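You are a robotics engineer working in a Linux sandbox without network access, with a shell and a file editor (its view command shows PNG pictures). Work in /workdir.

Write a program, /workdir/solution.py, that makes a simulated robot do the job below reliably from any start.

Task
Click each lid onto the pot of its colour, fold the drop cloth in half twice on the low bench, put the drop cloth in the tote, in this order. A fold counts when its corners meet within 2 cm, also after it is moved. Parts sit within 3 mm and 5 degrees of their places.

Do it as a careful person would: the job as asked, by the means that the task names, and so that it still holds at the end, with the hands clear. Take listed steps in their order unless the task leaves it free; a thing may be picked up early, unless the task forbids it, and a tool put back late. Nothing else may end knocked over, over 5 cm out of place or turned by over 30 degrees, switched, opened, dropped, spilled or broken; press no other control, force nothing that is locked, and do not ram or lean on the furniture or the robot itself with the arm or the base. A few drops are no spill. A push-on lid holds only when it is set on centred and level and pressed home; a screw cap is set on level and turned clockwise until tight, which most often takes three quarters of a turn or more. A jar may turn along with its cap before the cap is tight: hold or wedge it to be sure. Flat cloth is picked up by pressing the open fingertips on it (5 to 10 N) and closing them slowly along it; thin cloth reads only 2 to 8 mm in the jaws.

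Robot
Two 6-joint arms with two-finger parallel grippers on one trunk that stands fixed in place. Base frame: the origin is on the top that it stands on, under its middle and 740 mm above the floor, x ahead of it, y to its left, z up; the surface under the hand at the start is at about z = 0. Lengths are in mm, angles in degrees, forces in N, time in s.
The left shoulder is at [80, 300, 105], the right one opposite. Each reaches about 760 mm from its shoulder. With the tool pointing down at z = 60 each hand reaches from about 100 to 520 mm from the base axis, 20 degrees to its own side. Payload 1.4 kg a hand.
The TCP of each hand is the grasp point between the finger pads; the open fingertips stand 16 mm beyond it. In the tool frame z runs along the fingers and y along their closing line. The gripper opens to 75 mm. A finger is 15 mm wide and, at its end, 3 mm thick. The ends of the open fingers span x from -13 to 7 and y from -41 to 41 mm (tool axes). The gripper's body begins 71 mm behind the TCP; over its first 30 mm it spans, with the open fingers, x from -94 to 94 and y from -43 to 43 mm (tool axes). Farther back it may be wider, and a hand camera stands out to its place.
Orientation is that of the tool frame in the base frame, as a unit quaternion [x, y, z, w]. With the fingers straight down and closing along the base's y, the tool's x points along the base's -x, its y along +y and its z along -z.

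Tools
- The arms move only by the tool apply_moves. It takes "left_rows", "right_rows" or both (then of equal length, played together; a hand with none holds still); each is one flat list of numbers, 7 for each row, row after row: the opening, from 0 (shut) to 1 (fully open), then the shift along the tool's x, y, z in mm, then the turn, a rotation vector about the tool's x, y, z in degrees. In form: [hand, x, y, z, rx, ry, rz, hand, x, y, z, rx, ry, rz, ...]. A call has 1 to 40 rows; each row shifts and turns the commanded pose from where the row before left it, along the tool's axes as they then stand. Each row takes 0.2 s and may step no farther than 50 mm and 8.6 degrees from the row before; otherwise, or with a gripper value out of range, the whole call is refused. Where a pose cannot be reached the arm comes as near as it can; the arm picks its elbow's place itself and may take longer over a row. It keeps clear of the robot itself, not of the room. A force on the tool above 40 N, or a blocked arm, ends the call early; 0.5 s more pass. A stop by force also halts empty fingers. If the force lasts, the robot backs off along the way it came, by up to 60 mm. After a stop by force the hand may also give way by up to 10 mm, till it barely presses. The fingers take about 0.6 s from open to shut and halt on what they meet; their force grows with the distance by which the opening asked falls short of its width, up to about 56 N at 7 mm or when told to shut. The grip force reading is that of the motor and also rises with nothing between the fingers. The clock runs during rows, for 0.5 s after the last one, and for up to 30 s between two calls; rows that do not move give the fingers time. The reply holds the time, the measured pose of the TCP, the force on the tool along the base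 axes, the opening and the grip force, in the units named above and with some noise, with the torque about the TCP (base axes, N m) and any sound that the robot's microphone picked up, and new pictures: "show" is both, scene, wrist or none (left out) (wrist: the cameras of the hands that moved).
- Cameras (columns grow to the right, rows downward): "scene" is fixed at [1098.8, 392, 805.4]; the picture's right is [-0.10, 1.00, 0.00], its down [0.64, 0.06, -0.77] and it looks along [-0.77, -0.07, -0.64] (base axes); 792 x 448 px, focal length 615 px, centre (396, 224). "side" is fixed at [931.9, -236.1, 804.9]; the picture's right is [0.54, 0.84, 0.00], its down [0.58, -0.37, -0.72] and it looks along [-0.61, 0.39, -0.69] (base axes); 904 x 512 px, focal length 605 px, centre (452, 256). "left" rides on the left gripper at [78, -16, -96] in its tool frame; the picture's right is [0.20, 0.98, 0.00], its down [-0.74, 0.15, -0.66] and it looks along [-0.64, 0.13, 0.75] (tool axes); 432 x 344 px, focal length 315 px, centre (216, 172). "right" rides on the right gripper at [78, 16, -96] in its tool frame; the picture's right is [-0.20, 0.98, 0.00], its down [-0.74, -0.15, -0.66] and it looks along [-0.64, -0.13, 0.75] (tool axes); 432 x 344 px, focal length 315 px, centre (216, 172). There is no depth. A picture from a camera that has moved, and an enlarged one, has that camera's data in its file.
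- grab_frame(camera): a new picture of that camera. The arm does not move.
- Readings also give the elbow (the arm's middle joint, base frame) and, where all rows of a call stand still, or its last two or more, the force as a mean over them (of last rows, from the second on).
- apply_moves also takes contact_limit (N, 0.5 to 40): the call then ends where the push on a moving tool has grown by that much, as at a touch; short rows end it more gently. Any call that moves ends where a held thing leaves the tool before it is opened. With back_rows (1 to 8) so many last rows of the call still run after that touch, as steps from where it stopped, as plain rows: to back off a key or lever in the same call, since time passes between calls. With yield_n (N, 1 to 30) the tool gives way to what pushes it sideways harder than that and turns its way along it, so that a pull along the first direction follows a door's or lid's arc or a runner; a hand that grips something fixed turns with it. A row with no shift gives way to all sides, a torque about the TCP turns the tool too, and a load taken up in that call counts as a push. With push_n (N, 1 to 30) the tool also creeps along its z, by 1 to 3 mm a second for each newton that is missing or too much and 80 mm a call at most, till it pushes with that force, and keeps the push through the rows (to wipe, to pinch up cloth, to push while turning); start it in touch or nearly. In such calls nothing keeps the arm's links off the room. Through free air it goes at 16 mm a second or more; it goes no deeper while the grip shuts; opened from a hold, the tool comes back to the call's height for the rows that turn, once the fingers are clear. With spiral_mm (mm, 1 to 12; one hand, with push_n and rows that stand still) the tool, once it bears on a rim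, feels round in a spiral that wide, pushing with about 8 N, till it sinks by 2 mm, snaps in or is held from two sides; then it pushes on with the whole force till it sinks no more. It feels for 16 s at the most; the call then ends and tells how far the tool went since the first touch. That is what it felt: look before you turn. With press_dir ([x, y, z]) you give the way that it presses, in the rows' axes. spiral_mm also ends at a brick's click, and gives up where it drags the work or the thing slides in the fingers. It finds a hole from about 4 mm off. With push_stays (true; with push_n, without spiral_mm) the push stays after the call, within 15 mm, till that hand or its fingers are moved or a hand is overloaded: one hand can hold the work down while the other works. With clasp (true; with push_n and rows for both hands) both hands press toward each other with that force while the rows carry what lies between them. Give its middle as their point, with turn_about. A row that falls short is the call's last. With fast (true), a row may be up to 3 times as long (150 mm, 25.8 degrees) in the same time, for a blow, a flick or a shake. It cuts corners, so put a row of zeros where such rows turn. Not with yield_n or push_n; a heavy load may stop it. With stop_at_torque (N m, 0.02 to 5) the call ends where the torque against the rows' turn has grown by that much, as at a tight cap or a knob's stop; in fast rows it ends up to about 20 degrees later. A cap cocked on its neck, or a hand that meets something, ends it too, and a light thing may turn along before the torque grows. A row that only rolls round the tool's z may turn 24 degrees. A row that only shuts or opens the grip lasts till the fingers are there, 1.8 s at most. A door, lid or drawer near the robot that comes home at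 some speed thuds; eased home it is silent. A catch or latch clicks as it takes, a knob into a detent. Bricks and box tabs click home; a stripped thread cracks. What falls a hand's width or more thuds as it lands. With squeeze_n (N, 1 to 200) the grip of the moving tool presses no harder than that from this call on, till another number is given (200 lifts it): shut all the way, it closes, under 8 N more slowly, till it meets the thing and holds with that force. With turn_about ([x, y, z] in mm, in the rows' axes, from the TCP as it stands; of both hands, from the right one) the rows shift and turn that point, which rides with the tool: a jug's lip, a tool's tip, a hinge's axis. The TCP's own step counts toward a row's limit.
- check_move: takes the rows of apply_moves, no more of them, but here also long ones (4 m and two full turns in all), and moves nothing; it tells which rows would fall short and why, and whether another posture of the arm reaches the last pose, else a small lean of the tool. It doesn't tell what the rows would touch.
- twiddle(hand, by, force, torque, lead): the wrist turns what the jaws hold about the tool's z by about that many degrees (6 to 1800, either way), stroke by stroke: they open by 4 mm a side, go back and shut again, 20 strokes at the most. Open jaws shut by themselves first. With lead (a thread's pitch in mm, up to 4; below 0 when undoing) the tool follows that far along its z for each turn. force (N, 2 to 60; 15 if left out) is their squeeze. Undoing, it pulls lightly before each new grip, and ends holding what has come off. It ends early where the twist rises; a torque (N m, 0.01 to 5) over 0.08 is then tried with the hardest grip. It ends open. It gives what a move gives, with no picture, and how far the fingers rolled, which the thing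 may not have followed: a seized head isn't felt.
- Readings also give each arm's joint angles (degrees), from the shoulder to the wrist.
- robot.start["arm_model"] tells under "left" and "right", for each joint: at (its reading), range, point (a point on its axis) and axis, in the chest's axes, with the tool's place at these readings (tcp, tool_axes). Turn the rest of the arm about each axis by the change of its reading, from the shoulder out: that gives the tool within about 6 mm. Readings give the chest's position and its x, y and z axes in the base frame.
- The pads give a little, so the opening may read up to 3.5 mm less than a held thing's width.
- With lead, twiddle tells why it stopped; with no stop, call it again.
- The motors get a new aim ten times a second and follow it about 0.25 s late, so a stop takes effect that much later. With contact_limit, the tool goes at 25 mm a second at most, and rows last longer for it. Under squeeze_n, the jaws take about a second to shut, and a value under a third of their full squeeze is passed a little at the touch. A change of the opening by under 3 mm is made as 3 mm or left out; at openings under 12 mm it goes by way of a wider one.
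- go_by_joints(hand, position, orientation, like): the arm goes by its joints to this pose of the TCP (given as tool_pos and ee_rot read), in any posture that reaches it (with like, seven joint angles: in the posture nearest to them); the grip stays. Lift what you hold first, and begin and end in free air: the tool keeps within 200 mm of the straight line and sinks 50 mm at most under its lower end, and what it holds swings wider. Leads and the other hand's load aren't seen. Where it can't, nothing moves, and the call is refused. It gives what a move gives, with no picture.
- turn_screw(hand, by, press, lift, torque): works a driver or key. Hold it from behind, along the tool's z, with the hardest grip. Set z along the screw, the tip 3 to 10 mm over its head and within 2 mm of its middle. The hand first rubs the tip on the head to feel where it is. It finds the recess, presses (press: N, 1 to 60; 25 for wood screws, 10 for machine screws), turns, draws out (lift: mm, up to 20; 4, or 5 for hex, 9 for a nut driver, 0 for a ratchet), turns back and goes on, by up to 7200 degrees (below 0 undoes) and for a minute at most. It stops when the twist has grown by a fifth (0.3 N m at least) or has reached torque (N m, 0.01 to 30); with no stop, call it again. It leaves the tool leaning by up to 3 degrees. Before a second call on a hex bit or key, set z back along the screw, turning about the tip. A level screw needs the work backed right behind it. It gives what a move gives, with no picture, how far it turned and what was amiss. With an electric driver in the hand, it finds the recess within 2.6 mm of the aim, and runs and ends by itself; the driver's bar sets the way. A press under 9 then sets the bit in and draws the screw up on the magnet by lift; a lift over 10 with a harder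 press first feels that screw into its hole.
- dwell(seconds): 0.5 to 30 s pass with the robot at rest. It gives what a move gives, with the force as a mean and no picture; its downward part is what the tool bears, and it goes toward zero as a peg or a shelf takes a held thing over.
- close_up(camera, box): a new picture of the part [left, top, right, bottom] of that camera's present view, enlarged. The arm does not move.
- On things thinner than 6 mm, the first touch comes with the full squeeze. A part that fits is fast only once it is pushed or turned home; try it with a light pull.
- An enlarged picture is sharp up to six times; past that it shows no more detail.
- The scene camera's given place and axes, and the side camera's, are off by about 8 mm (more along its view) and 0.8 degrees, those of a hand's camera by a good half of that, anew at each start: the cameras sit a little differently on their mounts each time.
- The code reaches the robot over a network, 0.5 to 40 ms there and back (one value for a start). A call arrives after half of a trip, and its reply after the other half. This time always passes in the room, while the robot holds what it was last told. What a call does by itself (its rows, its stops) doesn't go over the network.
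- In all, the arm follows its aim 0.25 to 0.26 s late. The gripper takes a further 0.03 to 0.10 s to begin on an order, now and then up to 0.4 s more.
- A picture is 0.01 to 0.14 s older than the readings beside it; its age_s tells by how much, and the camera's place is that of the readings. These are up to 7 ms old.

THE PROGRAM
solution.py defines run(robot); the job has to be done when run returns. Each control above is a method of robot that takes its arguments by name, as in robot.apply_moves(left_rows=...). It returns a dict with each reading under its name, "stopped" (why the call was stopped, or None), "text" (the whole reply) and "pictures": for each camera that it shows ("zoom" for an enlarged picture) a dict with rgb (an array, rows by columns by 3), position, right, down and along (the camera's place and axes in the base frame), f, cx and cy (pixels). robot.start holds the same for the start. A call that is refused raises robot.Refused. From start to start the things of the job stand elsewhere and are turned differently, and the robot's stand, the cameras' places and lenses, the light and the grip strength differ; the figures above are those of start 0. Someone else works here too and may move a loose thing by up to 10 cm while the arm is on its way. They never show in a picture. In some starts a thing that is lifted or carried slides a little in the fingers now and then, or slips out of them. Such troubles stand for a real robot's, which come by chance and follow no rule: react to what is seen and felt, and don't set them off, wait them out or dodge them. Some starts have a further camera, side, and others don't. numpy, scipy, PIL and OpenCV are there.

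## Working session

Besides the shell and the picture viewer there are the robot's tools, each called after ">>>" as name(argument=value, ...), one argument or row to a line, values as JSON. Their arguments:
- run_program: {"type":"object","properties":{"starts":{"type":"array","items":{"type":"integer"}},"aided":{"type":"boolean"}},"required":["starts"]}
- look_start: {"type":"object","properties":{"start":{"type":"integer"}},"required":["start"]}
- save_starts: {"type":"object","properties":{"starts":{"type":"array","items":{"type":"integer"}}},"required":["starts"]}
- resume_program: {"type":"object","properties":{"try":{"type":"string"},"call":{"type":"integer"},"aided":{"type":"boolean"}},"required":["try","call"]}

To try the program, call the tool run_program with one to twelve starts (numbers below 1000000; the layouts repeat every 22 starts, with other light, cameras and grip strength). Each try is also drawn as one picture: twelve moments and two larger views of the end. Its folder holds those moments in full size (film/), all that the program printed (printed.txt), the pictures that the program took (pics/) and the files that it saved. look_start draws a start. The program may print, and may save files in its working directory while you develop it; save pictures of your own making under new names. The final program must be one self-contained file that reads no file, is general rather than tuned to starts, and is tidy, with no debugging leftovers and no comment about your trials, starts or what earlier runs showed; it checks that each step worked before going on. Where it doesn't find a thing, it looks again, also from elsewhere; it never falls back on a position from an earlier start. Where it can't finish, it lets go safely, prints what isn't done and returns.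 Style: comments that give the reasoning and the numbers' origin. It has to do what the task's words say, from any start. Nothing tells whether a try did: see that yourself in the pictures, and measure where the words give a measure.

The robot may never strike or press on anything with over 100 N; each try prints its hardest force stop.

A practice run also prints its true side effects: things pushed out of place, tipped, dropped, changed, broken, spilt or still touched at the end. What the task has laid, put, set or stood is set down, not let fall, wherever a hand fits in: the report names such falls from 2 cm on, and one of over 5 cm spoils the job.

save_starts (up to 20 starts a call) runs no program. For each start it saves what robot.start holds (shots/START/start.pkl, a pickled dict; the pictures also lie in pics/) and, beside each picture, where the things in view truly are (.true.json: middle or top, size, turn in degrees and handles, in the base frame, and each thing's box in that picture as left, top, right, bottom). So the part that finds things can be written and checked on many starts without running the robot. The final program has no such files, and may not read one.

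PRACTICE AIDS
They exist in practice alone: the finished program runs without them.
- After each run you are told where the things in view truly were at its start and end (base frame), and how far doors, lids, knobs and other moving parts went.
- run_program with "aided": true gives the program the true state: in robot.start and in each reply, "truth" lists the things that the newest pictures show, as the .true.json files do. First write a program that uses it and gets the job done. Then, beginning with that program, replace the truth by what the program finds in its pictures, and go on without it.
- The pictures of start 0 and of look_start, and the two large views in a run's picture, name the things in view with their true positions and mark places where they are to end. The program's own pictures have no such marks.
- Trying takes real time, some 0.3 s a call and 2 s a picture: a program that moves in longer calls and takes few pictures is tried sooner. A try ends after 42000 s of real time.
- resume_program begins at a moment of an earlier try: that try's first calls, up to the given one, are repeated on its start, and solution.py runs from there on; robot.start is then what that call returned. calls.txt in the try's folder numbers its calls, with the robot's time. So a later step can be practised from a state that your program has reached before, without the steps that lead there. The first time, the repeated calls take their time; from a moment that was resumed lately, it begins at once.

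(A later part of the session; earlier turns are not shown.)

>>> run_program(
  starts=[88,89,90,91,92,93,95,96,99,101,106,107],
  aided=true,
)

```text
start 88: the program ran to its end; ended at 1768 s after 941 calls; force stops 0; side effects: drop cloth is still touched; picture: runs/121_start88/film.png
truly, at the start (base frame, mm): pot lid middle [405.0, -89.0, 19.0], turned 90.0 degrees; pot lid middle [483.0, -112.0, 19.0], turned 87.0 degrees; pot lid middle [245.0, -89.0, 19.0], turned 90.0 degrees; pot lid middle [325.0, -89.0, 19.0], turned 90.0 degrees; drop cloth middle [383.0, 276.0, 29.0], its own corners [[292.0, 377.0, 1.0], [366.0, 292.0, 1.0], [316.0, 182.0, 6.0], [492.0, 251.0, 2.0]], 16% lying open; low bench top [200.0, 330.0, 0.0], turned 90.0 degrees; tote top [348.0, 734.0, 4.0], turned 92.0 degrees; paint pot board middle [365.0, -35.0, 9.0], turned 90.0 degrees; paint pot strip middle [365.0, 1.0, 33.0], turned 90.0 degrees
truly, at the end (base frame, mm): pot lid middle [405.0, -89.0, 19.0], turned 90.0 degrees; pot lid middle [483.0, -111.0, 19.0], turned 86.0 degrees; pot lid middle [245.0, -89.0, 19.0], turned 90.0 degrees; pot lid middle [325.0, -89.0, 19.0], turned 90.0 degrees; drop cloth middle [473.0, 267.0, 73.0], its own corners [[495.0, 81.0, 194.0], [539.0, 391.0, 267.0], [348.0, 470.0, 16.0], [338.0, 177.0, 10.0]], 46% lying open; low bench top [200.0, 330.0, 0.0], turned 90.0 degrees; tote top [348.0, 734.0, 4.0], turned 92.0 degrees; paint pot strip middle [365.0, 1.0, 33.0], turned 90.0 degrees; paint pot board middle [365.0, -35.0, 9.0], turned 90.0 degrees
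saved lids after own call 48
saved short after own call 213
saved nipped after own call 264
saved once after own call 316
saved twice after own call 407
saved short after own call 676
saved nipped after own call 744
saved short after own call 905
limit

start 89: the program ran to its end; ended at 1713 s after 962 calls; force stops 0; side effects: none; picture: runs/121_start89/film.png
truly, at the start (base frame, mm): pot lid middle [505.0, -539.0, 19.0], turned 90.0 degrees; pot lid middle [585.0, -539.0, 19.0], turned 90.0 degrees; pot lid middle [345.0, -539.0, 19.0], turned 90.0 degrees; pot lid middle [425.0, -539.0, 19.0], turned 90.0 degrees; drop cloth middle [443.0, -222.0, 27.0], its own corners [[358.0, -126.0, 1.0], [416.0, -224.0, 1.0], [367.0, -324.0, 6.0], [522.0, -225.0, 1.0]], 15% lying open; low bench top [300.0, -120.0, 0.0], turned 90.0 degrees; tote top [486.0, 257.0, 4.0], turned 76.0 degrees; tote middle [486.0, 257.0, 30.0], turned 76.0 degrees; paint pot board middle [465.0, -485.0, 9.0], turned 90.0 degrees; paint pot strip middle [465.0, -449.0, 33.0], turned 90.0 degrees; small spray bottle middle [-240.0, -700.0, 272.0], turned -90.0 degrees
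truly, at the end (base frame, mm): pot lid middle [505.0, -539.0, 19.0], turned 90.0 degrees; pot lid middle [585.0, -539.0, 19.0], turned 90.0 degrees; pot lid middle [345.0, -539.0, 19.0], turned 90.0 degrees; pot lid middle [425.0, -539.0, 19.0], turned 90.0 degrees; drop cloth middle [561.0, 308.0, 22.0], its own corners [[482.0, 216.0, 9.0], [482.0, 218.0, 18.0], [484.0, 218.0, 19.0], [475.0, 223.0, 9.0]], 15% lying open; low bench top [300.0, -120.0, 0.0], turned 90.0 degrees; tote top [486.0, 257.0, 4.0], turned 76.0 degrees; tote middle [486.0, 257.0, 30.0], turned 76.0 degrees; paint pot strip middle [465.0, -449.0, 33.0], turned 90.0 degrees; paint pot board middle [465.0, -485.0, 9.0], turned 90.0 degrees
saved lids after own call 49
saved short after own call 210
saved nipped after own call 261
saved once after own call 310
saved twice after own call 387
saved short after own call 520
saved nipped after own call 574
saved short after own call 687
saved nipped after own call 746
saved once after own call 794
saved twice after own call 868
saved in after own call 945

start 90: the program ran to its end; ended at 1784 s after 937 calls; force stops 0; side effects: drop cloth is still touched; picture: runs/121_start90/film.png
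truly, at the start (base frame, mm): pot lid middle [505.0, -539.0, 19.0], turned 90.0 degrees; pot lid middle [614.0, -525.0, 19.0], turned -45.0 degrees; pot lid middle [347.0, -519.0, 19.0], turned 86.0 degrees; pot lid middle [425.0, -539.0, 19.0], turned 90.0 degrees; drop cloth middle [401.0, -169.0, 26.0], its own corners [[345.0, -44.0, 2.0], [397.0, -141.0, 1.0], [317.0, -244.0, 9.0], [424.0, -229.0, 49.0]], 16% lying open; low bench top [300.0, -120.0, 0.0], turned 90.0 degrees; tote top [467.0, 241.0, 4.0], turned 88.0 degrees; tote middle [467.0, 241.0, 30.0], turned 88.0 degrees; paint pot board middle [465.0, -485.0, 9.0], turned 90.0 degrees; paint pot strip middle [465.0, -449.0, 33.0], turned 90.0 degrees; small spray bottle middle [-240.0, -700.0, 272.0], turned -90.0 degrees
truly, at the end (base frame, mm): pot lid middle [505.0, -539.0, 19.0], turned 90.0 degrees; pot lid middle [614.0, -525.0, 19.0], turned -45.0 degrees; pot lid middle [347.0, -519.0, 19.0], turned 86.0 degrees; pot lid middle [425.0, -539.0, 19.0], turned 90.0 degrees; drop cloth middle [391.0, -62.0, 34.0], its own corners [[322.0, -213.0, 1.0], [324.0, -103.0, 131.0], [309.0, -114.0, 138.0], [323.0, -197.0, 3.0]], 28% lying open; low bench top [300.0, -120.0, 0.0], turned 90.0 degrees; tote top [468.0, 244.0, 4.0], turned 88.0 degrees; tote middle [468.0, 244.0, 30.0], turned 88.0 degrees; paint pot strip middle [465.0, -449.0, 33.0], turned 90.0 degrees; paint pot board middle [465.0, -485.0, 9.0], turned 90.0 degrees
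saved lids after own call 49
saved short after own call 244
saved short after own call 347
saved nipped after own call 393
saved short after own call 537
saved nipped after own call 608
saved short after own call 780
saved nipped after own call 837
saved once after own call 902
limit

start 91: the program ran to its end; ended at 1735 s after 924 calls; force stops 0; side effects: drop cloth is still touched; picture: runs/121_start91/film.png
truly, at the start (base frame, mm): pot lid middle [405.0, -189.0, 19.0], turned 90.0 degrees; pot lid middle [518.0, -195.0, 19.0], turned 2.0 degrees; pot lid middle [245.0, -189.0, 19.0], turned 90.0 degrees; pot lid middle [325.0, -189.0, 19.0], turned 90.0 degrees; drop cloth middle [356.0, 240.0, 28.0], its own corners [[283.0, 351.0, 3.0], [321.0, 251.0, 1.0], [266.0, 138.0, 6.0], [431.0, 228.0, 33.0]], 15% lying open; low bench top [200.0, 230.0, 0.0], turned 90.0 degrees; tote top [373.0, 594.0, 4.0], turned 106.0 degrees; paint pot board middle [365.0, -135.0, 9.0], turned 90.0 degrees; paint pot strip middle [365.0, -99.0, 33.0], turned 90.0 degrees; tote middle [373.0, 594.0, 30.0], turned 106.0 degrees
truly, at the end (base frame, mm): pot lid middle [405.0, -189.0, 19.0], turned 90.0 degrees; pot lid middle [518.0, -195.0, 19.0], turned 2.0 degrees; pot lid middle [245.0, -189.0, 19.0], turned 90.0 degrees; pot lid middle [325.0, -189.0, 19.0], turned 90.0 degrees; drop cloth middle [381.0, 217.0, 427.0], its own corners [[352.0, -56.0, 539.0], [364.0, 116.0, 260.0], [371.0, 492.0, 541.0], [386.0, 319.0, 258.0]], 17% lying open; low bench top [200.0, 230.0, 0.0], turned 90.0 degrees; tote top [373.0, 594.0, 4.0], turned 106.0 degrees
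saved lids after own call 50
saved short after own call 219
saved short after own call 320
saved nipped after own call 367
saved short after own call 529
saved nipped after own call 577
saved short after own call 679
saved nipped after own call 730
limit

start 92: the program ran to its end; ended at 1752 s after 966 calls; force stops 0; side effects: drop cloth is still touched; picture: runs/121_start92/film.png
truly, at the start (base frame, mm): pot lid middle [443.0, -173.0, 19.0], turned 68.0 degrees; pot lid middle [553.0, -191.0, 19.0], turned 103.0 degrees; pot lid middle [295.0, -189.0, 19.0], turned 90.0 degrees; pot lid middle [365.0, -215.0, 19.0], turned -74.0 degrees; drop cloth middle [460.0, 177.0, 26.0], its own corners [[374.0, 268.0, 1.0], [449.0, 180.0, 1.0], [391.0, 42.0, 1.0], [525.0, 179.0, 1.0]], 17% lying open; low bench top [250.0, 230.0, 0.0], turned 90.0 degrees; tote top [398.0, 597.0, 4.0], turned 105.0 degrees; paint pot board middle [415.0, -135.0, 9.0], turned 90.0 degrees; paint pot strip middle [415.0, -99.0, 33.0], turned 90.0 degrees; tote middle [398.0, 597.0, 30.0], turned 105.0 degrees
truly, at the end (base frame, mm): pot lid middle [444.0, -170.0, 19.0], turned 69.0 degrees; pot lid middle [553.0, -191.0, 19.0], turned 102.0 degrees; pot lid middle [295.0, -189.0, 19.0], turned 90.0 degrees; pot lid middle [365.0, -215.0, 19.0], turned -74.0 degrees; drop cloth middle [486.0, 666.0, 35.0], its own corners [[506.0, 548.0, 5.0], [499.0, 537.0, 18.0], [496.0, 528.0, 9.0], [513.0, 550.0, 6.0]], 19% lying open; low bench top [250.0, 230.0, 0.0], turned 90.0 degrees; tote top [397.0, 617.0, 4.0], turned 107.0 degrees; tote middle [397.0, 617.0, 30.0], turned 107.0 degrees
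saved lids after own call 47
saved short after own call 281
saved short after own call 535
saved short after own call 632
saved nipped after own call 683
saved once after own call 734
saved twice after own call 804
limit

start 93: the program ran to its end; ended at 1009 s after 575 calls; force stops 0; side effects: none; picture: runs/121_start93/film.png
truly, at the start (base frame, mm): pot lid middle [505.0, -539.0, 19.0], turned 90.0 degrees; pot lid middle [586.0, -557.0, 19.0], turned 135.0 degrees; pot lid middle [345.0, -539.0, 19.0], turned 90.0 degrees; pot lid middle [421.0, -521.0, 19.0], turned -107.0 degrees; drop cloth middle [438.0, -233.0, 30.0], its own corners [[352.0, -122.0, 1.0], [426.0, -219.0, 1.0], [387.0, -317.0, 6.0], [508.0, -224.0, 25.0]], 15% lying open; low bench top [300.0, -120.0, 0.0], turned 90.0 degrees; tote top [507.0, 243.0, 4.0], turned 88.0 degrees; tote middle [507.0, 243.0, 30.0], turned 88.0 degrees; paint pot board middle [465.0, -485.0, 9.0], turned 90.0 degrees; paint pot strip middle [465.0, -449.0, 33.0], turned 90.0 degrees; wax pad middle [-280.0, -520.0, 175.0]; small spray bottle middle [-240.0, -700.0, 272.0], turned -90.0 degrees
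truly, at the end (base frame, mm): pot lid middle [505.0, -539.0, 19.0], turned 90.0 degrees; pot lid middle [586.0, -557.0, 19.0], turned 135.0 degrees; pot lid middle [345.0, -539.0, 19.0], turned 90.0 degrees; pot lid middle [421.0, -521.0, 19.0], turned -107.0 degrees; drop cloth middle [513.0, 289.0, 10.0], its own corners [[397.0, 201.0, 5.0], [396.0, 212.0, 15.0], [394.0, 209.0, 10.0], [400.0, 201.0, 7.0]], 24% lying open; low bench top [300.0, -120.0, 0.0], turned 90.0 degrees; tote top [508.0, 252.0, 4.0], turned 87.0 degrees; tote middle [508.0, 252.0, 30.0], turned 87.0 degrees; paint pot strip middle [465.0, -449.0, 33.0], turned 90.0 degrees; paint pot board middle [465.0, -485.0, 9.0], turned 90.0 degrees
saved lids after own call 47
saved short after own call 286
saved nipped after own call 336
saved once after own call 390
saved twice after own call 494
saved in after own call 562

start 95: the program ran to its end; ended at 1333 s after 751 calls; force stops 0; side effects: none; picture: runs/121_start95/film.png
truly, at the start (base frame, mm): pot lid middle [405.0, -139.0, 19.0], turned 90.0 degrees; pot lid middle [519.0, -159.0, 15.0], turned -30.0 degrees; pot lid middle [248.0, -174.0, 17.0], turned -144.0 degrees; pot lid middle [325.0, -139.0, 19.0], turned 90.0 degrees; drop cloth middle [302.0, 259.0, 26.0], its own corners [[233.0, 386.0, 1.0], [267.0, 266.0, 1.0], [195.0, 134.0, 38.0], [399.0, 224.0, 1.0]], 21% lying open; low bench top [200.0, 280.0, 0.0], turned 90.0 degrees; tote top [346.0, 700.0, 4.0], turned 80.0 degrees; paint pot board middle [365.0, -85.0, 9.0], turned 90.0 degrees; paint pot strip middle [365.0, -49.0, 33.0], turned 90.0 degrees; tote middle [346.0, 700.0, 30.0], turned 80.0 degrees
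truly, at the end (base frame, mm): pot lid middle [405.0, -139.0, 19.0], turned 90.0 degrees; pot lid middle [519.0, -159.0, 14.0], turned -30.0 degrees; pot lid middle [248.0, -174.0, 17.0], turned -143.0 degrees; pot lid middle [325.0, -139.0, 19.0], turned 90.0 degrees; drop cloth middle [340.0, 735.0, 9.0], its own corners [[434.0, 635.0, 16.0], [447.0, 627.0, 5.0], [442.0, 627.0, 7.0], [428.0, 632.0, 17.0]], 25% lying open; low bench top [200.0, 280.0, 0.0], turned 90.0 degrees; tote top [346.0, 700.0, 4.0], turned 80.0 degrees; tote middle [346.0, 700.0, 30.0], turned 80.0 degrees
saved lids after own call 49
saved short after own call 363
saved nipped after own call 416
saved short after own call 524
saved nipped after own call 577
saved once after own call 626
saved twice after own call 696
saved in after own call 738

start 96: the program ran to its end; ended at 1656 s after 910 calls; force stops 2, the hardest at 65 N; side effects: dc tray was pushed out of place; drop cloth is still touched; picture: runs/121_start96/film.png
truly, at the start (base frame, mm): pot lid middle [505.0, -539.0, 19.0], turned 90.0 degrees; pot lid middle [602.0, -572.0, 15.0], turned 88.0 degrees; pot lid middle [319.0, -562.0, 15.0], turned 156.0 degrees; pot lid middle [430.0, -554.0, 19.0], turned 142.0 degrees; drop cloth middle [401.0, -165.0, 30.0], its own corners [[333.0, -51.0, 1.0], [374.0, -166.0, 1.0], [329.0, -241.0, 1.0], [474.0, -176.0, 1.0]], 15% lying open; low bench top [300.0, -120.0, 0.0], turned 90.0 degrees; tote top [492.0, 191.0, 4.0], turned 97.0 degrees; tote middle [492.0, 191.0, 30.0], turned 97.0 degrees; paint pot board middle [465.0, -485.0, 9.0], turned 90.0 degrees; paint pot strip middle [465.0, -449.0, 33.0], turned 90.0 degrees
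truly, at the end (base frame, mm): pot lid middle [505.0, -539.0, 19.0], turned 90.0 degrees; pot lid middle [602.0, -572.0, 15.0], turned 88.0 degrees; pot lid middle [319.0, -562.0, 15.0], turned 156.0 degrees; pot lid middle [430.0, -554.0, 19.0], turned 142.0 degrees; drop cloth middle [424.0, -171.0, 5.0], its own corners [[341.0, -359.0, 17.0], [299.0, -41.0, 36.0], [304.0, -33.0, 20.0], [344.0, -362.0, 10.0]], 45% lying open; low bench top [300.0, -120.0, 0.0], turned 90.0 degrees; tote top [567.0, 118.0, 4.0], turned 113.0 degrees; tote middle [567.0, 118.0, 30.0], turned 113.0 degrees; paint pot strip middle [465.0, -449.0, 33.0], turned 90.0 degrees
truly, parts that move: small spray bottle trigger turns from 0 (shut) to 20 (open) degrees: -0 at the start, -0 to -0 on the way, -0 at the end
saved lids after own call 48
saved short after own call 208
saved nipped after own call 263
saved once after own call 312
saved short after own call 707
saved nipped after own call 754
saved once after own call 818
limit

start 99: the program ran to its end; ended at 1754 s after 920 calls; force stops 0; side effects: drop cloth is still touched; picture: runs/121_start99/film.png
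truly, at the start (base frame, mm): pot lid middle [455.0, -189.0, 19.0], turned 90.0 degrees; pot lid middle [559.0, -176.0, 19.0], turned 25.0 degrees; pot lid middle [285.0, -186.0, 19.0], turned 28.0 degrees; pot lid middle [375.0, -189.0, 19.0], turned 90.0 degrees; drop cloth middle [388.0, 212.0, 31.0], its own corners [[333.0, 333.0, 1.0], [369.0, 225.0, 1.0], [303.0, 134.0, 1.0], [454.0, 202.0, 34.0]], 14% lying open; low bench top [250.0, 230.0, 0.0], turned 90.0 degrees; tote top [390.0, 640.0, 4.0], turned 82.0 degrees; paint pot board middle [415.0, -135.0, 9.0], turned 90.0 degrees; paint pot strip middle [415.0, -99.0, 33.0], turned 90.0 degrees; tote middle [390.0, 640.0, 30.0], turned 82.0 degrees
truly, at the end (base frame, mm): pot lid middle [455.0, -189.0, 19.0], turned 90.0 degrees; pot lid middle [559.0, -176.0, 19.0], turned 24.0 degrees; pot lid middle [285.0, -186.0, 19.0], turned 28.0 degrees; pot lid middle [375.0, -189.0, 19.0], turned 90.0 degrees; drop cloth middle [390.0, 123.0, 432.0], its own corners [[409.0, 158.0, 389.0], [376.0, 3.0, 506.0], [424.0, 221.0, 226.0], [357.0, 273.0, 544.0]], 17% lying open; low bench top [250.0, 230.0, 0.0], turned 90.0 degrees; tote top [390.0, 640.0, 4.0], turned 82.0 degrees
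saved lids after own call 49
saved short after own call 212
saved nipped after own call 273
saved short after own call 374
saved nipped after own call 420
limit

start 101: the program ran to its end; ended at 1757 s after 919 calls; force stops 0; side effects: drop cloth is still touched; picture: runs/121_start101/film.png
truly, at the start (base frame, mm): pot lid middle [435.0, -168.0, 19.0], turned -4.0 degrees; pot lid middle [526.0, -158.0, 19.0], turned -113.0 degrees; pot lid middle [280.0, -159.0, 19.0], turned -70.0 degrees; pot lid middle [361.0, -164.0, 19.0], turned 7.0 degrees; drop cloth middle [388.0, 228.0, 28.0], its own corners [[331.0, 364.0, 1.0], [370.0, 240.0, 1.0], [302.0, 141.0, 24.0], [496.0, 209.0, 1.0]], 16% lying open; low bench top [250.0, 280.0, 0.0], turned 90.0 degrees; tote top [460.0, 671.0, 4.0], turned 97.0 degrees; paint pot board middle [415.0, -85.0, 9.0], turned 90.0 degrees; paint pot strip middle [415.0, -49.0, 33.0], turned 90.0 degrees; tote middle [460.0, 671.0, 30.0], turned 97.0 degrees
truly, at the end (base frame, mm): pot lid middle [435.0, -168.0, 19.0], turned -4.0 degrees; pot lid middle [526.0, -158.0, 19.0], turned -113.0 degrees; pot lid middle [280.0, -159.0, 19.0], turned -70.0 degrees; pot lid middle [361.0, -164.0, 19.0], turned 7.0 degrees; drop cloth middle [212.0, 4.0, 287.0], its own corners [[268.0, 44.0, 11.0], [171.0, -33.0, 113.0], [160.0, 18.0, 564.0], [123.0, 8.0, 279.0]], 8% lying open; low bench top [250.0, 280.0, 0.0], turned 90.0 degrees; tote top [460.0, 671.0, 4.0], turned 97.0 degrees
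saved lids after own call 48
saved short after own call 354
saved short after own call 454
saved nipped after own call 521
saved short after own call 622
saved nipped after own call 671
saved once after own call 720
limit

start 106: the program ran to its end; ended at 1851 s after 1033 calls; force stops 0; side effects: drop cloth is still touched; picture: runs/121_start106/film.png
truly, at the start (base frame, mm): pot lid middle [405.0, -139.0, 19.0], turned 90.0 degrees; pot lid middle [485.0, -139.0, 19.0], turned 90.0 degrees; pot lid middle [237.0, -127.0, 19.0], turned -55.0 degrees; pot lid middle [325.0, -139.0, 19.0], turned 90.0 degrees; drop cloth middle [343.0, 194.0, 27.0], its own corners [[284.0, 318.0, 1.0], [334.0, 214.0, 1.0], [248.0, 104.0, 9.0], [379.0, 140.0, 71.0]], 17% lying open; low bench top [200.0, 280.0, 0.0], turned 90.0 degrees; tote top [326.0, 707.0, 4.0], turned 87.0 degrees; paint pot board middle [365.0, -85.0, 9.0], turned 90.0 degrees; paint pot strip middle [365.0, -49.0, 33.0], turned 90.0 degrees; tote middle [326.0, 707.0, 30.0], turned 87.0 degrees
truly, at the end (base frame, mm): pot lid middle [405.0, -139.0, 19.0], turned 90.0 degrees; pot lid middle [485.0, -139.0, 19.0], turned 90.0 degrees; pot lid middle [237.0, -127.0, 19.0], turned -55.0 degrees; pot lid middle [325.0, -139.0, 19.0], turned 90.0 degrees; drop cloth middle [216.0, 363.0, 268.0], its own corners [[200.0, 285.0, 110.0], [203.0, 81.0, 296.0], [210.0, 483.0, 67.0], [216.0, 619.0, 381.0]], 17% lying open; low bench top [200.0, 280.0, 0.0], turned 90.0 degrees; tote top [326.0, 707.0, 4.0], turned 87.0 degrees; paint pot strip middle [365.0, -49.0, 33.0], turned 90.0 degrees; paint pot board middle [365.0, -85.0, 9.0], turned 90.0 degrees; tote middle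 [326.0, 707.0, 30.0], turned 87.0 degrees
saved lids after own call 50
saved short after own call 205
saved nipped after own call 251
saved once after own call 300
saved twice after own call 370
saved short after own call 593
saved nipped after own call 640
saved once after own call 689
limit

start 107: the program ran to its end; ended at 1826 s after 994 calls; force stops 0; side effects: drop cloth is still touched; picture: runs/121_start107/film.png
truly, at the start (base frame, mm): pot lid middle [409.0, -248.0, 19.0], turned 120.0 degrees; pot lid middle [485.0, -239.0, 19.0], turned 90.0 degrees; pot lid middle [245.0, -239.0, 19.0], turned 90.0 degrees; pot lid middle [320.0, -264.0, 19.0], turned -15.0 degrees; drop cloth middle [352.0, 167.0, 27.0], its own corners [[292.0, 277.0, 1.0], [335.0, 172.0, 1.0], [292.0, 75.0, 1.0], [402.0, 119.0, 53.0]], 15% lying open; low bench top [200.0, 180.0, 0.0], turned 90.0 degrees; tote top [400.0, 551.0, 4.0], turned 109.0 degrees; paint pot board middle [365.0, -185.0, 9.0], turned 90.0 degrees; paint pot strip middle [365.0, -149.0, 33.0], turned 90.0 degrees; tote middle [400.0, 551.0, 30.0], turned 109.0 degrees
truly, at the end (base frame, mm): pot lid middle [409.0, -248.0, 19.0], turned 120.0 degrees; pot lid middle [485.0, -239.0, 19.0], turned 90.0 degrees; pot lid middle [245.0, -239.0, 19.0], turned 90.0 degrees; pot lid middle [320.0, -264.0, 19.0], turned -15.0 degrees; drop cloth middle [385.0, 178.0, 390.0], its own corners [[366.0, 361.0, 542.0], [362.0, 278.0, 222.0], [377.0, -51.0, 539.0], [335.0, 170.0, 333.0]], 26% lying open; low bench top [200.0, 180.0, 0.0], turned 90.0 degrees; tote top [400.0, 551.0, 4.0], turned 109.0 degrees
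saved lids after own call 49
saved short after own call 218
saved nipped after own call 268
saved once after own call 319
saved twice after own call 390
saved short after own call 519
saved nipped after own call 565
saved short after own call 668
saved nipped after own call 714
saved short after own call 824
saved nipped after own call 871
limit
```

```bash
cd /workdir; python3 build.py; python3 dev/ov.py 121 | sed 's/ l[0-3][rNF] r[0-3][rNF]//g; s/[0-9]* creep|//g; s/the cloth//g' | cut -c1-1100; for d in runs/121_start*; do echo -n "$d: "; grep -E ": tucks" $d/notes.txt | sed 's/ tucks//; s/np.float64//g; s/\.0//g; s/[()]//g' | tr '\n' ' '; echo; done
```

```text
== 121_start101 111 span 496|135 span 219|182 span 505|223 span 457|268 span 597|295 span 335|327 span 592|354 span 321|392 span 323|426 span 568|454 span 329|492 put|521 nipped|560 span 331|594 span 585|622 span 334|641 put|671 nipped|719 patted|836@1562 !! a corner of  is not to be had|878 span 346|913 span 279
== 121_start106 121 span 526|147 span 328|178 span 584|205 span 332|223 put|251 nipped|299 patted|325 side|327 dragged|370 laid|403 squared|457 squared|490 squared|522 squared|532@908 !! 's corners do not meet|565 span 578|593 span 329|611 put|640 nipped|688 patted|778@1327 !! a corner of  is not to be had|838 span 345|874 span 361|908 span 444|929@1640 !! no corner of  lies flat|959 span 555|984 span 280|1032 span 568
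== 121_start107 125 span 578|158 span 329|190 span 590|218 span 324|236 put|268 nipped|318 patted|345 side|347 dragged|390 laid|457@792 !! 's corners do not meet|489 span 587|519 span 333|537 put|565 nipped|604 span 329|640 span 585|668 span 327|686 put|714 nipped|753 span 339|788 span 586|824 span 329|842 put|871 nipped|901@1638 !! 's lower edge does not lie flat|946 span 584|974 span 341
== 121_start88 124 span 541|151 span 338|185 span 597|213 span 330|234 put|264 nipped|315 patted|363 side|365 dragged|407 laid|443 squared|474 squared|507 squared|540 squared|571 squared|603 squared|613@1065 !! 's corners do not meet|645 span 476|676 span 366|715 put|744 nipped|790 span 347|829 span 591|850@1555 !! no corner of  lies flat|878 span 460|905 span 325
== 121_start89 119 span 585|147 span 339|183 span 601|210 span 331|233 put|261 nipped|309 patted|342 side|344 dragged|387 laid|456@817 !! 's corners do not meet|492 span 551|520 span 354|543 put|574 nipped|614 span 338|658 span 591|687 span 361|705 put|746 nipped|793 patted|823 side|825 dragged|868 laid|904 squared|927 scooped l3r|929 stow l3r|933 stow l2r|937 stow l2r|941 stow l2r|949 stowed|962@1712 RESULT []
== 121_start90 117 span 395|152 span 581|180 span 338|216 span 589|244 span 353|283 span 347|320 span 594|347 span 342|365 put|393 nipped|440 patted|477@894 !! the first fold's corners do not meet|510 span 585|537 span 332|575 put|608 nipped|647 span 334|691 span 598|715@1363 !! no corner of  lies flat|751 span 603|780 span 352|804 put|837 nipped|901 patted|934 side|936 dragged
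== 121_start91 131 span 495|156 span 277|192 span 576|219 span 331|257 span 333|293 span 586|320 span 325|338 put|367 nipped|406 span 322|443 span 587|470@872 !! no corner of  lies flat|502 span 563|529 span 329|547 put|577 nipped|616 span 330|652 span 592|679 span 329|702 put|730 nipped|769 span 326|806 span 590|833@1554 !! no corner of  lies flat|869 span 548|893@1671 !! no corner of  lies flat
== 121_start92 102 span 585|130 span 248|151@271 !! no corner of  lies flat|188 span 552|222 span 275|253 span 522|281 span 321|329 span 326|365 span 598|405 span 468|438 span 539|462 span 233|507 span 533|535 span 336|574 span 338|605 span 583|632 span 325|655 put|683 nipped|733 patted|760 side|762 dragged|804 laid|860 squared|892 squared|924 squared|939 shoved|957 scooped l1r|959 stow l0r|963 stow l1r
== 121_start93 102@184 !!  was not carried through: stopped in row 3 (left|138 span 497|162@297 !! no corner of  lies flat|194 span 520|219 span 258|258 span 568|286 span 337|304 put|336 nipped|389 patted|449 side|451 dragged|494 laid|529 squared|550 scooped l1r|552 stow l1r|556 stow l1r|566 stowed|575@1009 RESULT []
== 121_start95 123 span 516|166 span 439|198 span 517|232@412 !!  was not carried through: stopped in row 3 (left|265 span 467|289 span 192|336 span 517|363 span 319|386 put|416 nipped|461 span 332|494 span 587|524 span 316|547 put|577 nipped|625 patted|651 side|653 dragged|696 laid|711 shoved|726 scooped l1r|728 stow l1r|732 stow l3r|742 stowed|751@1332 RESULT []
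== 121_start96 113 span 555|141 span 311|181 span 584|208 span 340|226 put|263 nipped|311 patted|400@695 !! a corner of  is not to be had|443 span 372|489 span 346|532 span 337|577 span 383|613 span 558|639 span 298|679 span 592|707 span 332|725 put|754 nipped|817 patted
== 121_start99 119 span 559|146 span 327|150@283 !!  was not carried through: stopped in row 11 (rig|184 span 583|212 span 328|235 put|273 nipped|312 span 328|346 span 587|374 span 324|392 put|420 nipped|459 span 319|495 span 582|516@983 !! no corner of  lies flat|545 span 467|566@1081 !! no corner of  lies flat|594 span 487|615@1178 !! no corner of  lies flat|678 span 429|699@1329 !! no corner of  lies flat|737 span 552|758@1437 !! no corner of  lies flat|794 span 535|833 span 423|867 span 539|891 span 240
runs/121_start101: 368: [2] 383: [2] 473: [2] 488: [12, 2] 536: [2] 551: [2] 637: [2, 2] 686: [11, 2] 
runs/121_start106: 219: [2, 2] 266: [2, 2] 607: [2, 16] 655: [2, 2] 
runs/121_start107: 232: [2, 2] 283: [2, 2] 533: [2, 2] 580: [2] 595: [2] 682: [2, 2] 729: [2] 744: [2] 838: [2, 2] 886: [2] 901: [2] 
runs/121_start88: 230: [7, 2] 282: [5, 2] 711: [2, 2] 762: [2] 780: [2] 937: [] 
runs/121_start89: 229: [7, 5] 276: [8, 2] 539: [2, 2] 589: [2, 20] 604: [2, 18] 701: [2, 2] 761: [2, 2] 
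runs/121_start90: 258: [] 273: [5] 361: [18, 2] 408: [2, 18] 551: [3] 571: [2, 2] 623: [2] 638: [2] 800: [2, 2] 852: [2, 2] 867: [2, 2] 
runs/121_start91: 233: [2, 24] 248: [25, 2] 334: [2, 2] 382: [2] 397: [2] 543: [2, 2] 592: [2] 607: [2] 698: [2, 2] 745: [2] 760: [2] 
runs/121_start92: 300: [2] 320: [2] 549: [2, 29] 564: [2, 30] 651: [2, 2] 698: [2, 17] 
runs/121_start93: 300: [2, 2] 356: [2, 2] 
runs/121_start95: 382: [2, 2] 436: [] 451: [] 543: [2, 3] 592: [2, 6] 
runs/121_start96: 222: [2, 2] 278: [2, 2] 721: [7, 2] 769: [2] 784: [2, 16] 
runs/121_start99: 231: [2, 2] 288: [2, 23] 303: [21, 2] 388: [2, 14] 435: [2] 450: [2] 
```

```bash
cd /workdir; grep -nE "^[0-9]+: +!|: tote " runs/121_start96/notes.txt | cut -c1-220; sh dev/r.sh 121_start96 312 400 150 | grep -vE "stack|top fit"| head -50; echo; sh dev/r.sh 121_start101 720 836 150 | grep -E "pressed|shut|behind|TROUBLE"; echo; sh dev/r.sh 121_start106 689 778 150 | grep -E "pressed|shut|behind|TROUBLE"
```

```text
1:8: tote 0.62 [482.2 184.   -0.1]
2:51: tote 1.00 [491.1 192.    0.1]
692:842:    ! 1556.70 stopped in row 7 (left hand): the force on the tool passed its limit at 40 N (the readings are from after the stop); the commanded pose is now the measured one ['stopped in row 7 (left hand): the fo
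695:848:    ! 1564.40 stopped in row 5 (left hand): the force on the tool passed its limit at 65 N (the readings are from after the stop); the commanded pose is now the measured one ['stopped in row 5 (left hand): the fo
312: pairs [np.float64(4.758432547197664),np.float64(12.206103433556464)]
315: pinch right ([298.3 -26.3] in -39  0.00 hems [2.4 2.4]) yaw 55.28 lean 10.00
319: pressed [-0.4 -0.6 0.6] [-0.3,-1.4,10.6] level -4.46
324: shut [318.6 -42 2.6] 3.40 7.10
325: # shut right tip [25.7 0.7 1.7] o 3.40 {0: [28,2,19],3: [28,3,1]}
327: behind 1.6051062 of 6596
327: # raised right tip [69 -1.4 28 ] o 3.10 {}
340: pinch left ([523.2 25.7] in -125  0.00 hems [3 0.]) yaw -44.66 lean 30.00
343: pressed [ 46.6 -27.2 41.9] [-4.6,2.5,22.8] level -0.58
355: pinch left ([523.2 25.7] in -125  0.00 hems [3 0.]) yaw -49.66 lean 30.00
359: pressed [ 1.5 -0.3 2.1] [-2.8,0.6,7.9] level -6.00
362: shut [514.2 9.8 3.7] 0.00 42.60
373: pinch left ([523.2 25.7] in -125  0.00 hems [3 0.]) yaw -44.66 lean 25.00
377: pressed [-0.1 -1.3 0.7] [-4.6,2.1,6.6] level -3.45
380: shut [516.6 14.6 2.9] 0.00 38.20
391: pinch left ([523.2 25.7] in -125  0.00 hems [3 0.]) yaw -54.66 lean 30.00
395: pressed [ 1 -0.6 1.9] [-4.3,2.6,8.2] level -5.87
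398: shut [513.2 6.9 3.6] 0.00 42.60
400: TROUBLE a corner of the cloth is not to be had 

727: pressed [-1.4 0.4 2 ] [-1.2,1.8,9.0] level 4.39
732: shut [249.6 98.9 3.4] 2.70 7.50
733: # shut left tip [26.9 0.1 2.4] o 2.70 {0: [27,-2,0],3: [29,3,18]}
735: behind 2045.1447 of 7157
751: pressed [0 1.6 2.7] [-1.0,1.7,13.5] level 6.85
757: shut [244.9 94.8 4.1] 2.40 5.60
758: # shut left tip [25.6 0.3 3.1] o 2.40 {0: [25,1,0],3: [27,7,20]}
760: behind 1910.4564 of 7110
776: pressed [0.1 0.3 2.1] [0.2,-0.8,11.4] level 4.09
779: shut [237.2 92.9 3.1] 2.40 49.90
780: # shut left tip [26 0 2.2] o 2.40 {0: [28,-6,13],3: [28,-4,24]}
782: behind 10.511114 of 7138
793: pressed [-0.1 0.6 2.4] [-3.0,-1.5,9.6] level 4.11
796: shut [423.8 40.8 4.3] 0.00 39.20
805: pressed [ 0.6 -0.4 3.3] [-2.1,-1.3,10.2] level 6.54
808: shut [420.8 42.5 4.1] 0.00 39.00
817: pressed [-0.2 -0.5 2.1] [-3.5,-1.4,10.7] level 3.23
822: shut [419.3 41.5 4.2] 0.70 1.00
831: pressed [-0.3 0.5 2.8] [-1.7,-1.4,10.7] level 6.48
834: shut [420.1 41.8 4.5] 0.00 0.70
836: TROUBLE a corner of the cloth is not to be had 

696: pressed [-1.6 1.2 0.6] [-1.2,1.3,7.6] level 4.41
699: shut [235.4 127.2 2.2] 1.90 47.70
700: # shut left tip [25.5 0.2 1.3] o 1.90 {0: [22,-4,0],3: [26,-11,18]}
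702: behind 1743.5049 of 7033
718: pressed [-1.1 2.3 1.5] [0.5,0.3,10.0] level 6.81
721: shut [231.7 124.2 1.8] 1.90 57.90
722: # shut left tip [27.7 2.1 0.8] o 1.90 {0: [24,-2,0],3: [27,-9,18]}
724: behind 2060.7134 of 7053
740: pressed [0.2 1.6 0.6] [0.5,0.9,10.6] level 4.27
743: shut [224.1 121.3 2 ] 1.90 58.30
744: # shut left tip [24.9 1.2 1.1] o 1.90 {0: [22,-4,0],3: [26,-12,19]}
746: behind 1961.667 of 7011
762: pressed [0.1 0.4 2.1] [-0.9,1.4,11.1] level 7.87
765: shut [225 114.8 2.3] 1.90 58.00
766: # shut left tip [30.3 -0.6 1.3] o 1.90 {0: [28,1,0],3: [29,-9,19]}
768: behind 1976.5063 of 7024
778: TROUBLE a corner of the cloth is not to be had 
```

```bash
cd /workdir; python3 build.py exp/util.py; python3 build.py; cd dev; cat > lw.py <<'E'
from kept import *
import re
ims=[]
for a in sys.argv[1:]:
    st,cs=a.split(':');run='121_start'+st;L=open('/workdir/runs/%s/notes.txt'%run).read().split('\n')
    want={}
    for c in map(int,cs.split(',')):
        for l in L:
            m=re.match(r'(\d+): lower (\w+) \[(.*?)\] (.*)',l)
            if m and c-1<=int(m[1])<=c:
                h=re.search(r'hems \[(.*?)\]',m[4]);h=np.array(h[1].split(),float) if h else None
                if h is None or h.min()<1.3: want[int(m[1])]=(m[2][0],np.array(m[3].split(),float),h)
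    f=open('/workdir/runs/%s/kept.pkl'%run,'rb')
    while want:
        try: d=pickle.load(f)
        except EOFError: break
        if d['call'] in want and d['hand']:
            n,p,h=want.pop(d['call']);s=lib.Shot.__new__(lib.Shot);s.__dict__.update(d);im=s.rgb.copy()
            t=s.corners[lib.norm(s.corners-p+[0,0,1]*s.corners*3).argmin()];u=s.pixel(t).astype(int);cv2.circle(im,tuple(map(int,u)),2,(255,0,0),-1)
            x,y=np.clip(u-100,0,[232,144]);ims.append(label(im[y:y+200,x:x+200].copy(),'%s:%d%s %s'%(st,d['call'],n,h)))
sheet(ims,8,'/workdir/view/a.png')
E
time python3 lw.py 101:368,383,473,536,551 107:580,595,729,744,886 88:762,780 90:258,273,623,638 91:382,397,592,745 92:300,320 95:436,451 96:769 99:435,450
```

```text
real	0m1.348s
user	0m0.789s
sys	0m0.441s
```

View /workdir/view/a.png

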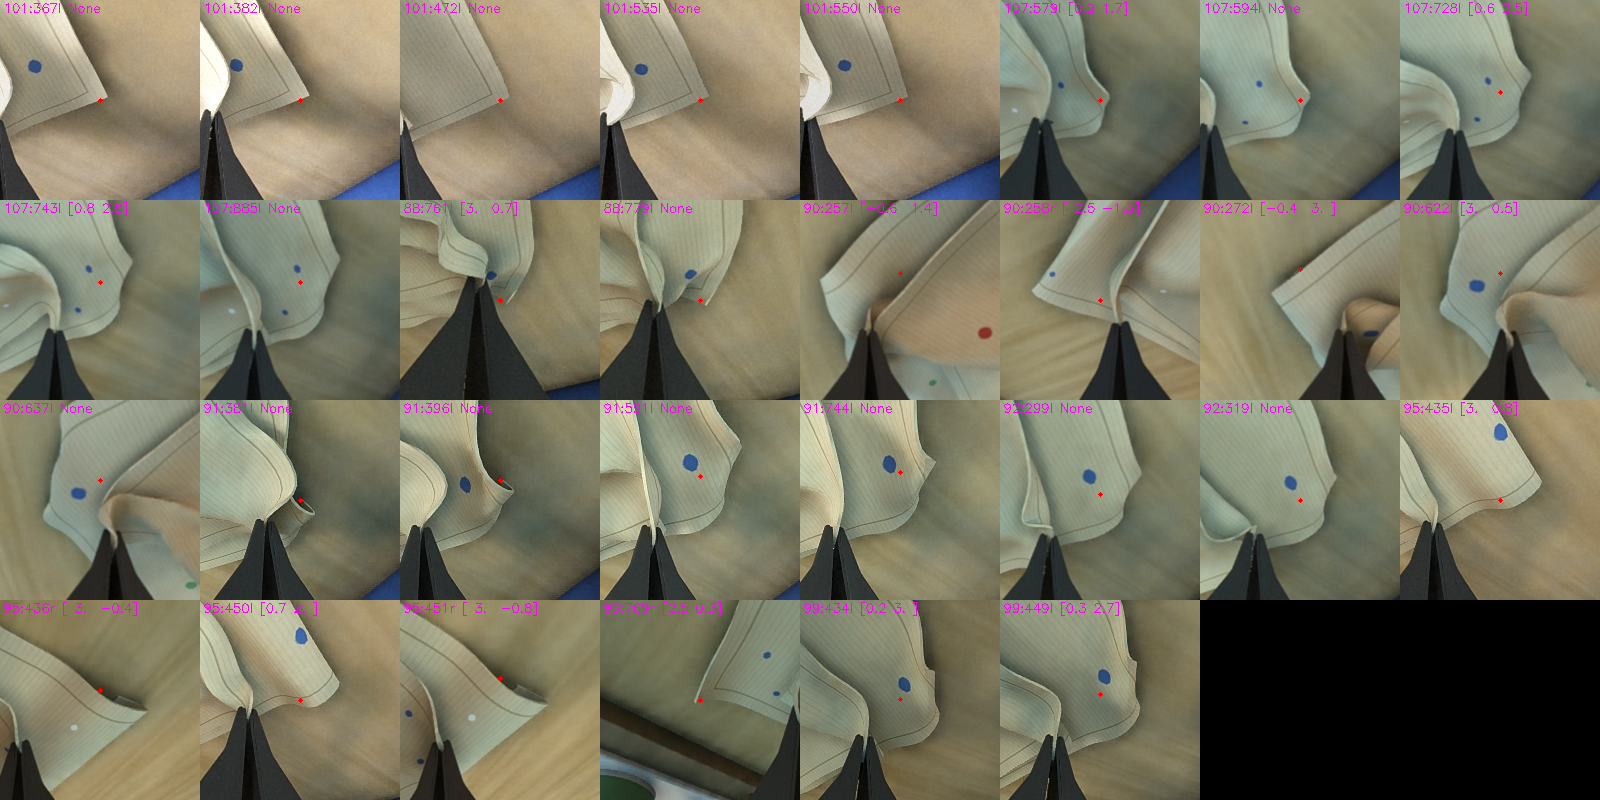

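```bash
cd /workdir; ls; wc -l src/*.py solution.py; ls runs | tail -15
```

```text
bak
build.py
cl.sh
dev
exp
full.sh
lab1.sh
lab2.sh
lab3.sh
mk.sh
pics
runs
shots
solution.py
src
start0
stat.sh
sub.py
truth.py
view
   333 src/a_core.py
   321 src/b_motion.py
   383 src/c_sight.py
   403 src/d_survey.py
   329 src/e_lids.py
   247 src/f_hands.py
   373 src/g_chart.py
   619 src/h_spread.py
   637 src/i_fold.py
   179 src/j_stow.py
    39 src/z_run.py
  3777 solution.py
  7640 total
118_start66
119_start66
120_start66
121_start101
121_start106
121_start107
121_start88
121_start89
121_start90
121_start91
121_start92
121_start93
121_start95
121_start96
121_start99
```

```bash
cd /workdir; cp solution.py /tmp/solution_plain.py; printf 'def run(robot):\n    print("clock check")\n' > solution.py; head -5 runs/121_start89/calls.txt | cut -c1-150
```

```text
1 2.0 s apply_moves
2 5.0 s apply_moves
3 5.0 s grab_frame
4 5.0 s grab_frame
5 5.3 s close_up
```

>>> resume_program(
  try="121_start89",
  call=1,
)

```text
start 89: the program ran to its end; ended at 2 s after 0 calls; force stops 0; side effects: none; picture: runs/122_start89/film.png
truly, at the start (base frame, mm): pot lid middle [505.0, -539.0, 19.0], turned 90.0 degrees; pot lid middle [585.0, -539.0, 19.0], turned 90.0 degrees; pot lid middle [345.0, -539.0, 19.0], turned 90.0 degrees; pot lid middle [425.0, -539.0, 19.0], turned 90.0 degrees; drop cloth middle [443.0, -222.0, 27.0], its own corners [[358.0, -126.0, 1.0], [416.0, -224.0, 1.0], [367.0, -324.0, 6.0], [522.0, -225.0, 1.0]], 15% lying open; low bench top [300.0, -120.0, 0.0], turned 90.0 degrees; tote top [486.0, 257.0, 4.0], turned 76.0 degrees; tote middle [486.0, 257.0, 30.0], turned 76.0 degrees; paint pot board middle [465.0, -485.0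, 9.0], turned 90.0 degrees; paint pot strip middle [465.0, -449.0, 33.0], turned 90.0 degrees; small spray bottle middle [-240.0, -700.0, 272.0], turned -90.0 degrees
truly, at the end (base frame, mm): pot lid middle [505.0, -539.0, 19.0], turned 90.0 degrees; pot lid middle [585.0, -539.0, 19.0], turned 90.0 degrees; pot lid middle [345.0, -539.0, 19.0], turned 90.0 degrees; pot lid middle [425.0, -539.0, 19.0], turned 90.0 degrees; drop cloth middle [443.0, -222.0, 27.0], its own corners [[358.0, -126.0, 1.0], [416.0, -224.0, 1.0], [367.0, -324.0, 6.0], [522.0, -225.0, 1.0]], 15% lying open; low bench top [300.0, -120.0, 0.0], turned 90.0 degrees; tote top [486.0, 257.0, 4.0], turned 76.0 degrees; tote middle [486.0, 257.0, 30.0], turned 76.0 degrees; paint pot board middle [465.0, -485.0, 9.0], turned 90.0 degrees; paint pot strip middle [465.0, -449.0, 33.0], turned 90.0 degrees; small spray bottle middle [-240.0, -700.0, 272.0], turned -90.0 degrees
clock check
```

```bash
cd /workdir; cp /tmp/solution_plain.py solution.py; wc -l solution.py
```

```text
3777 solution.py
```

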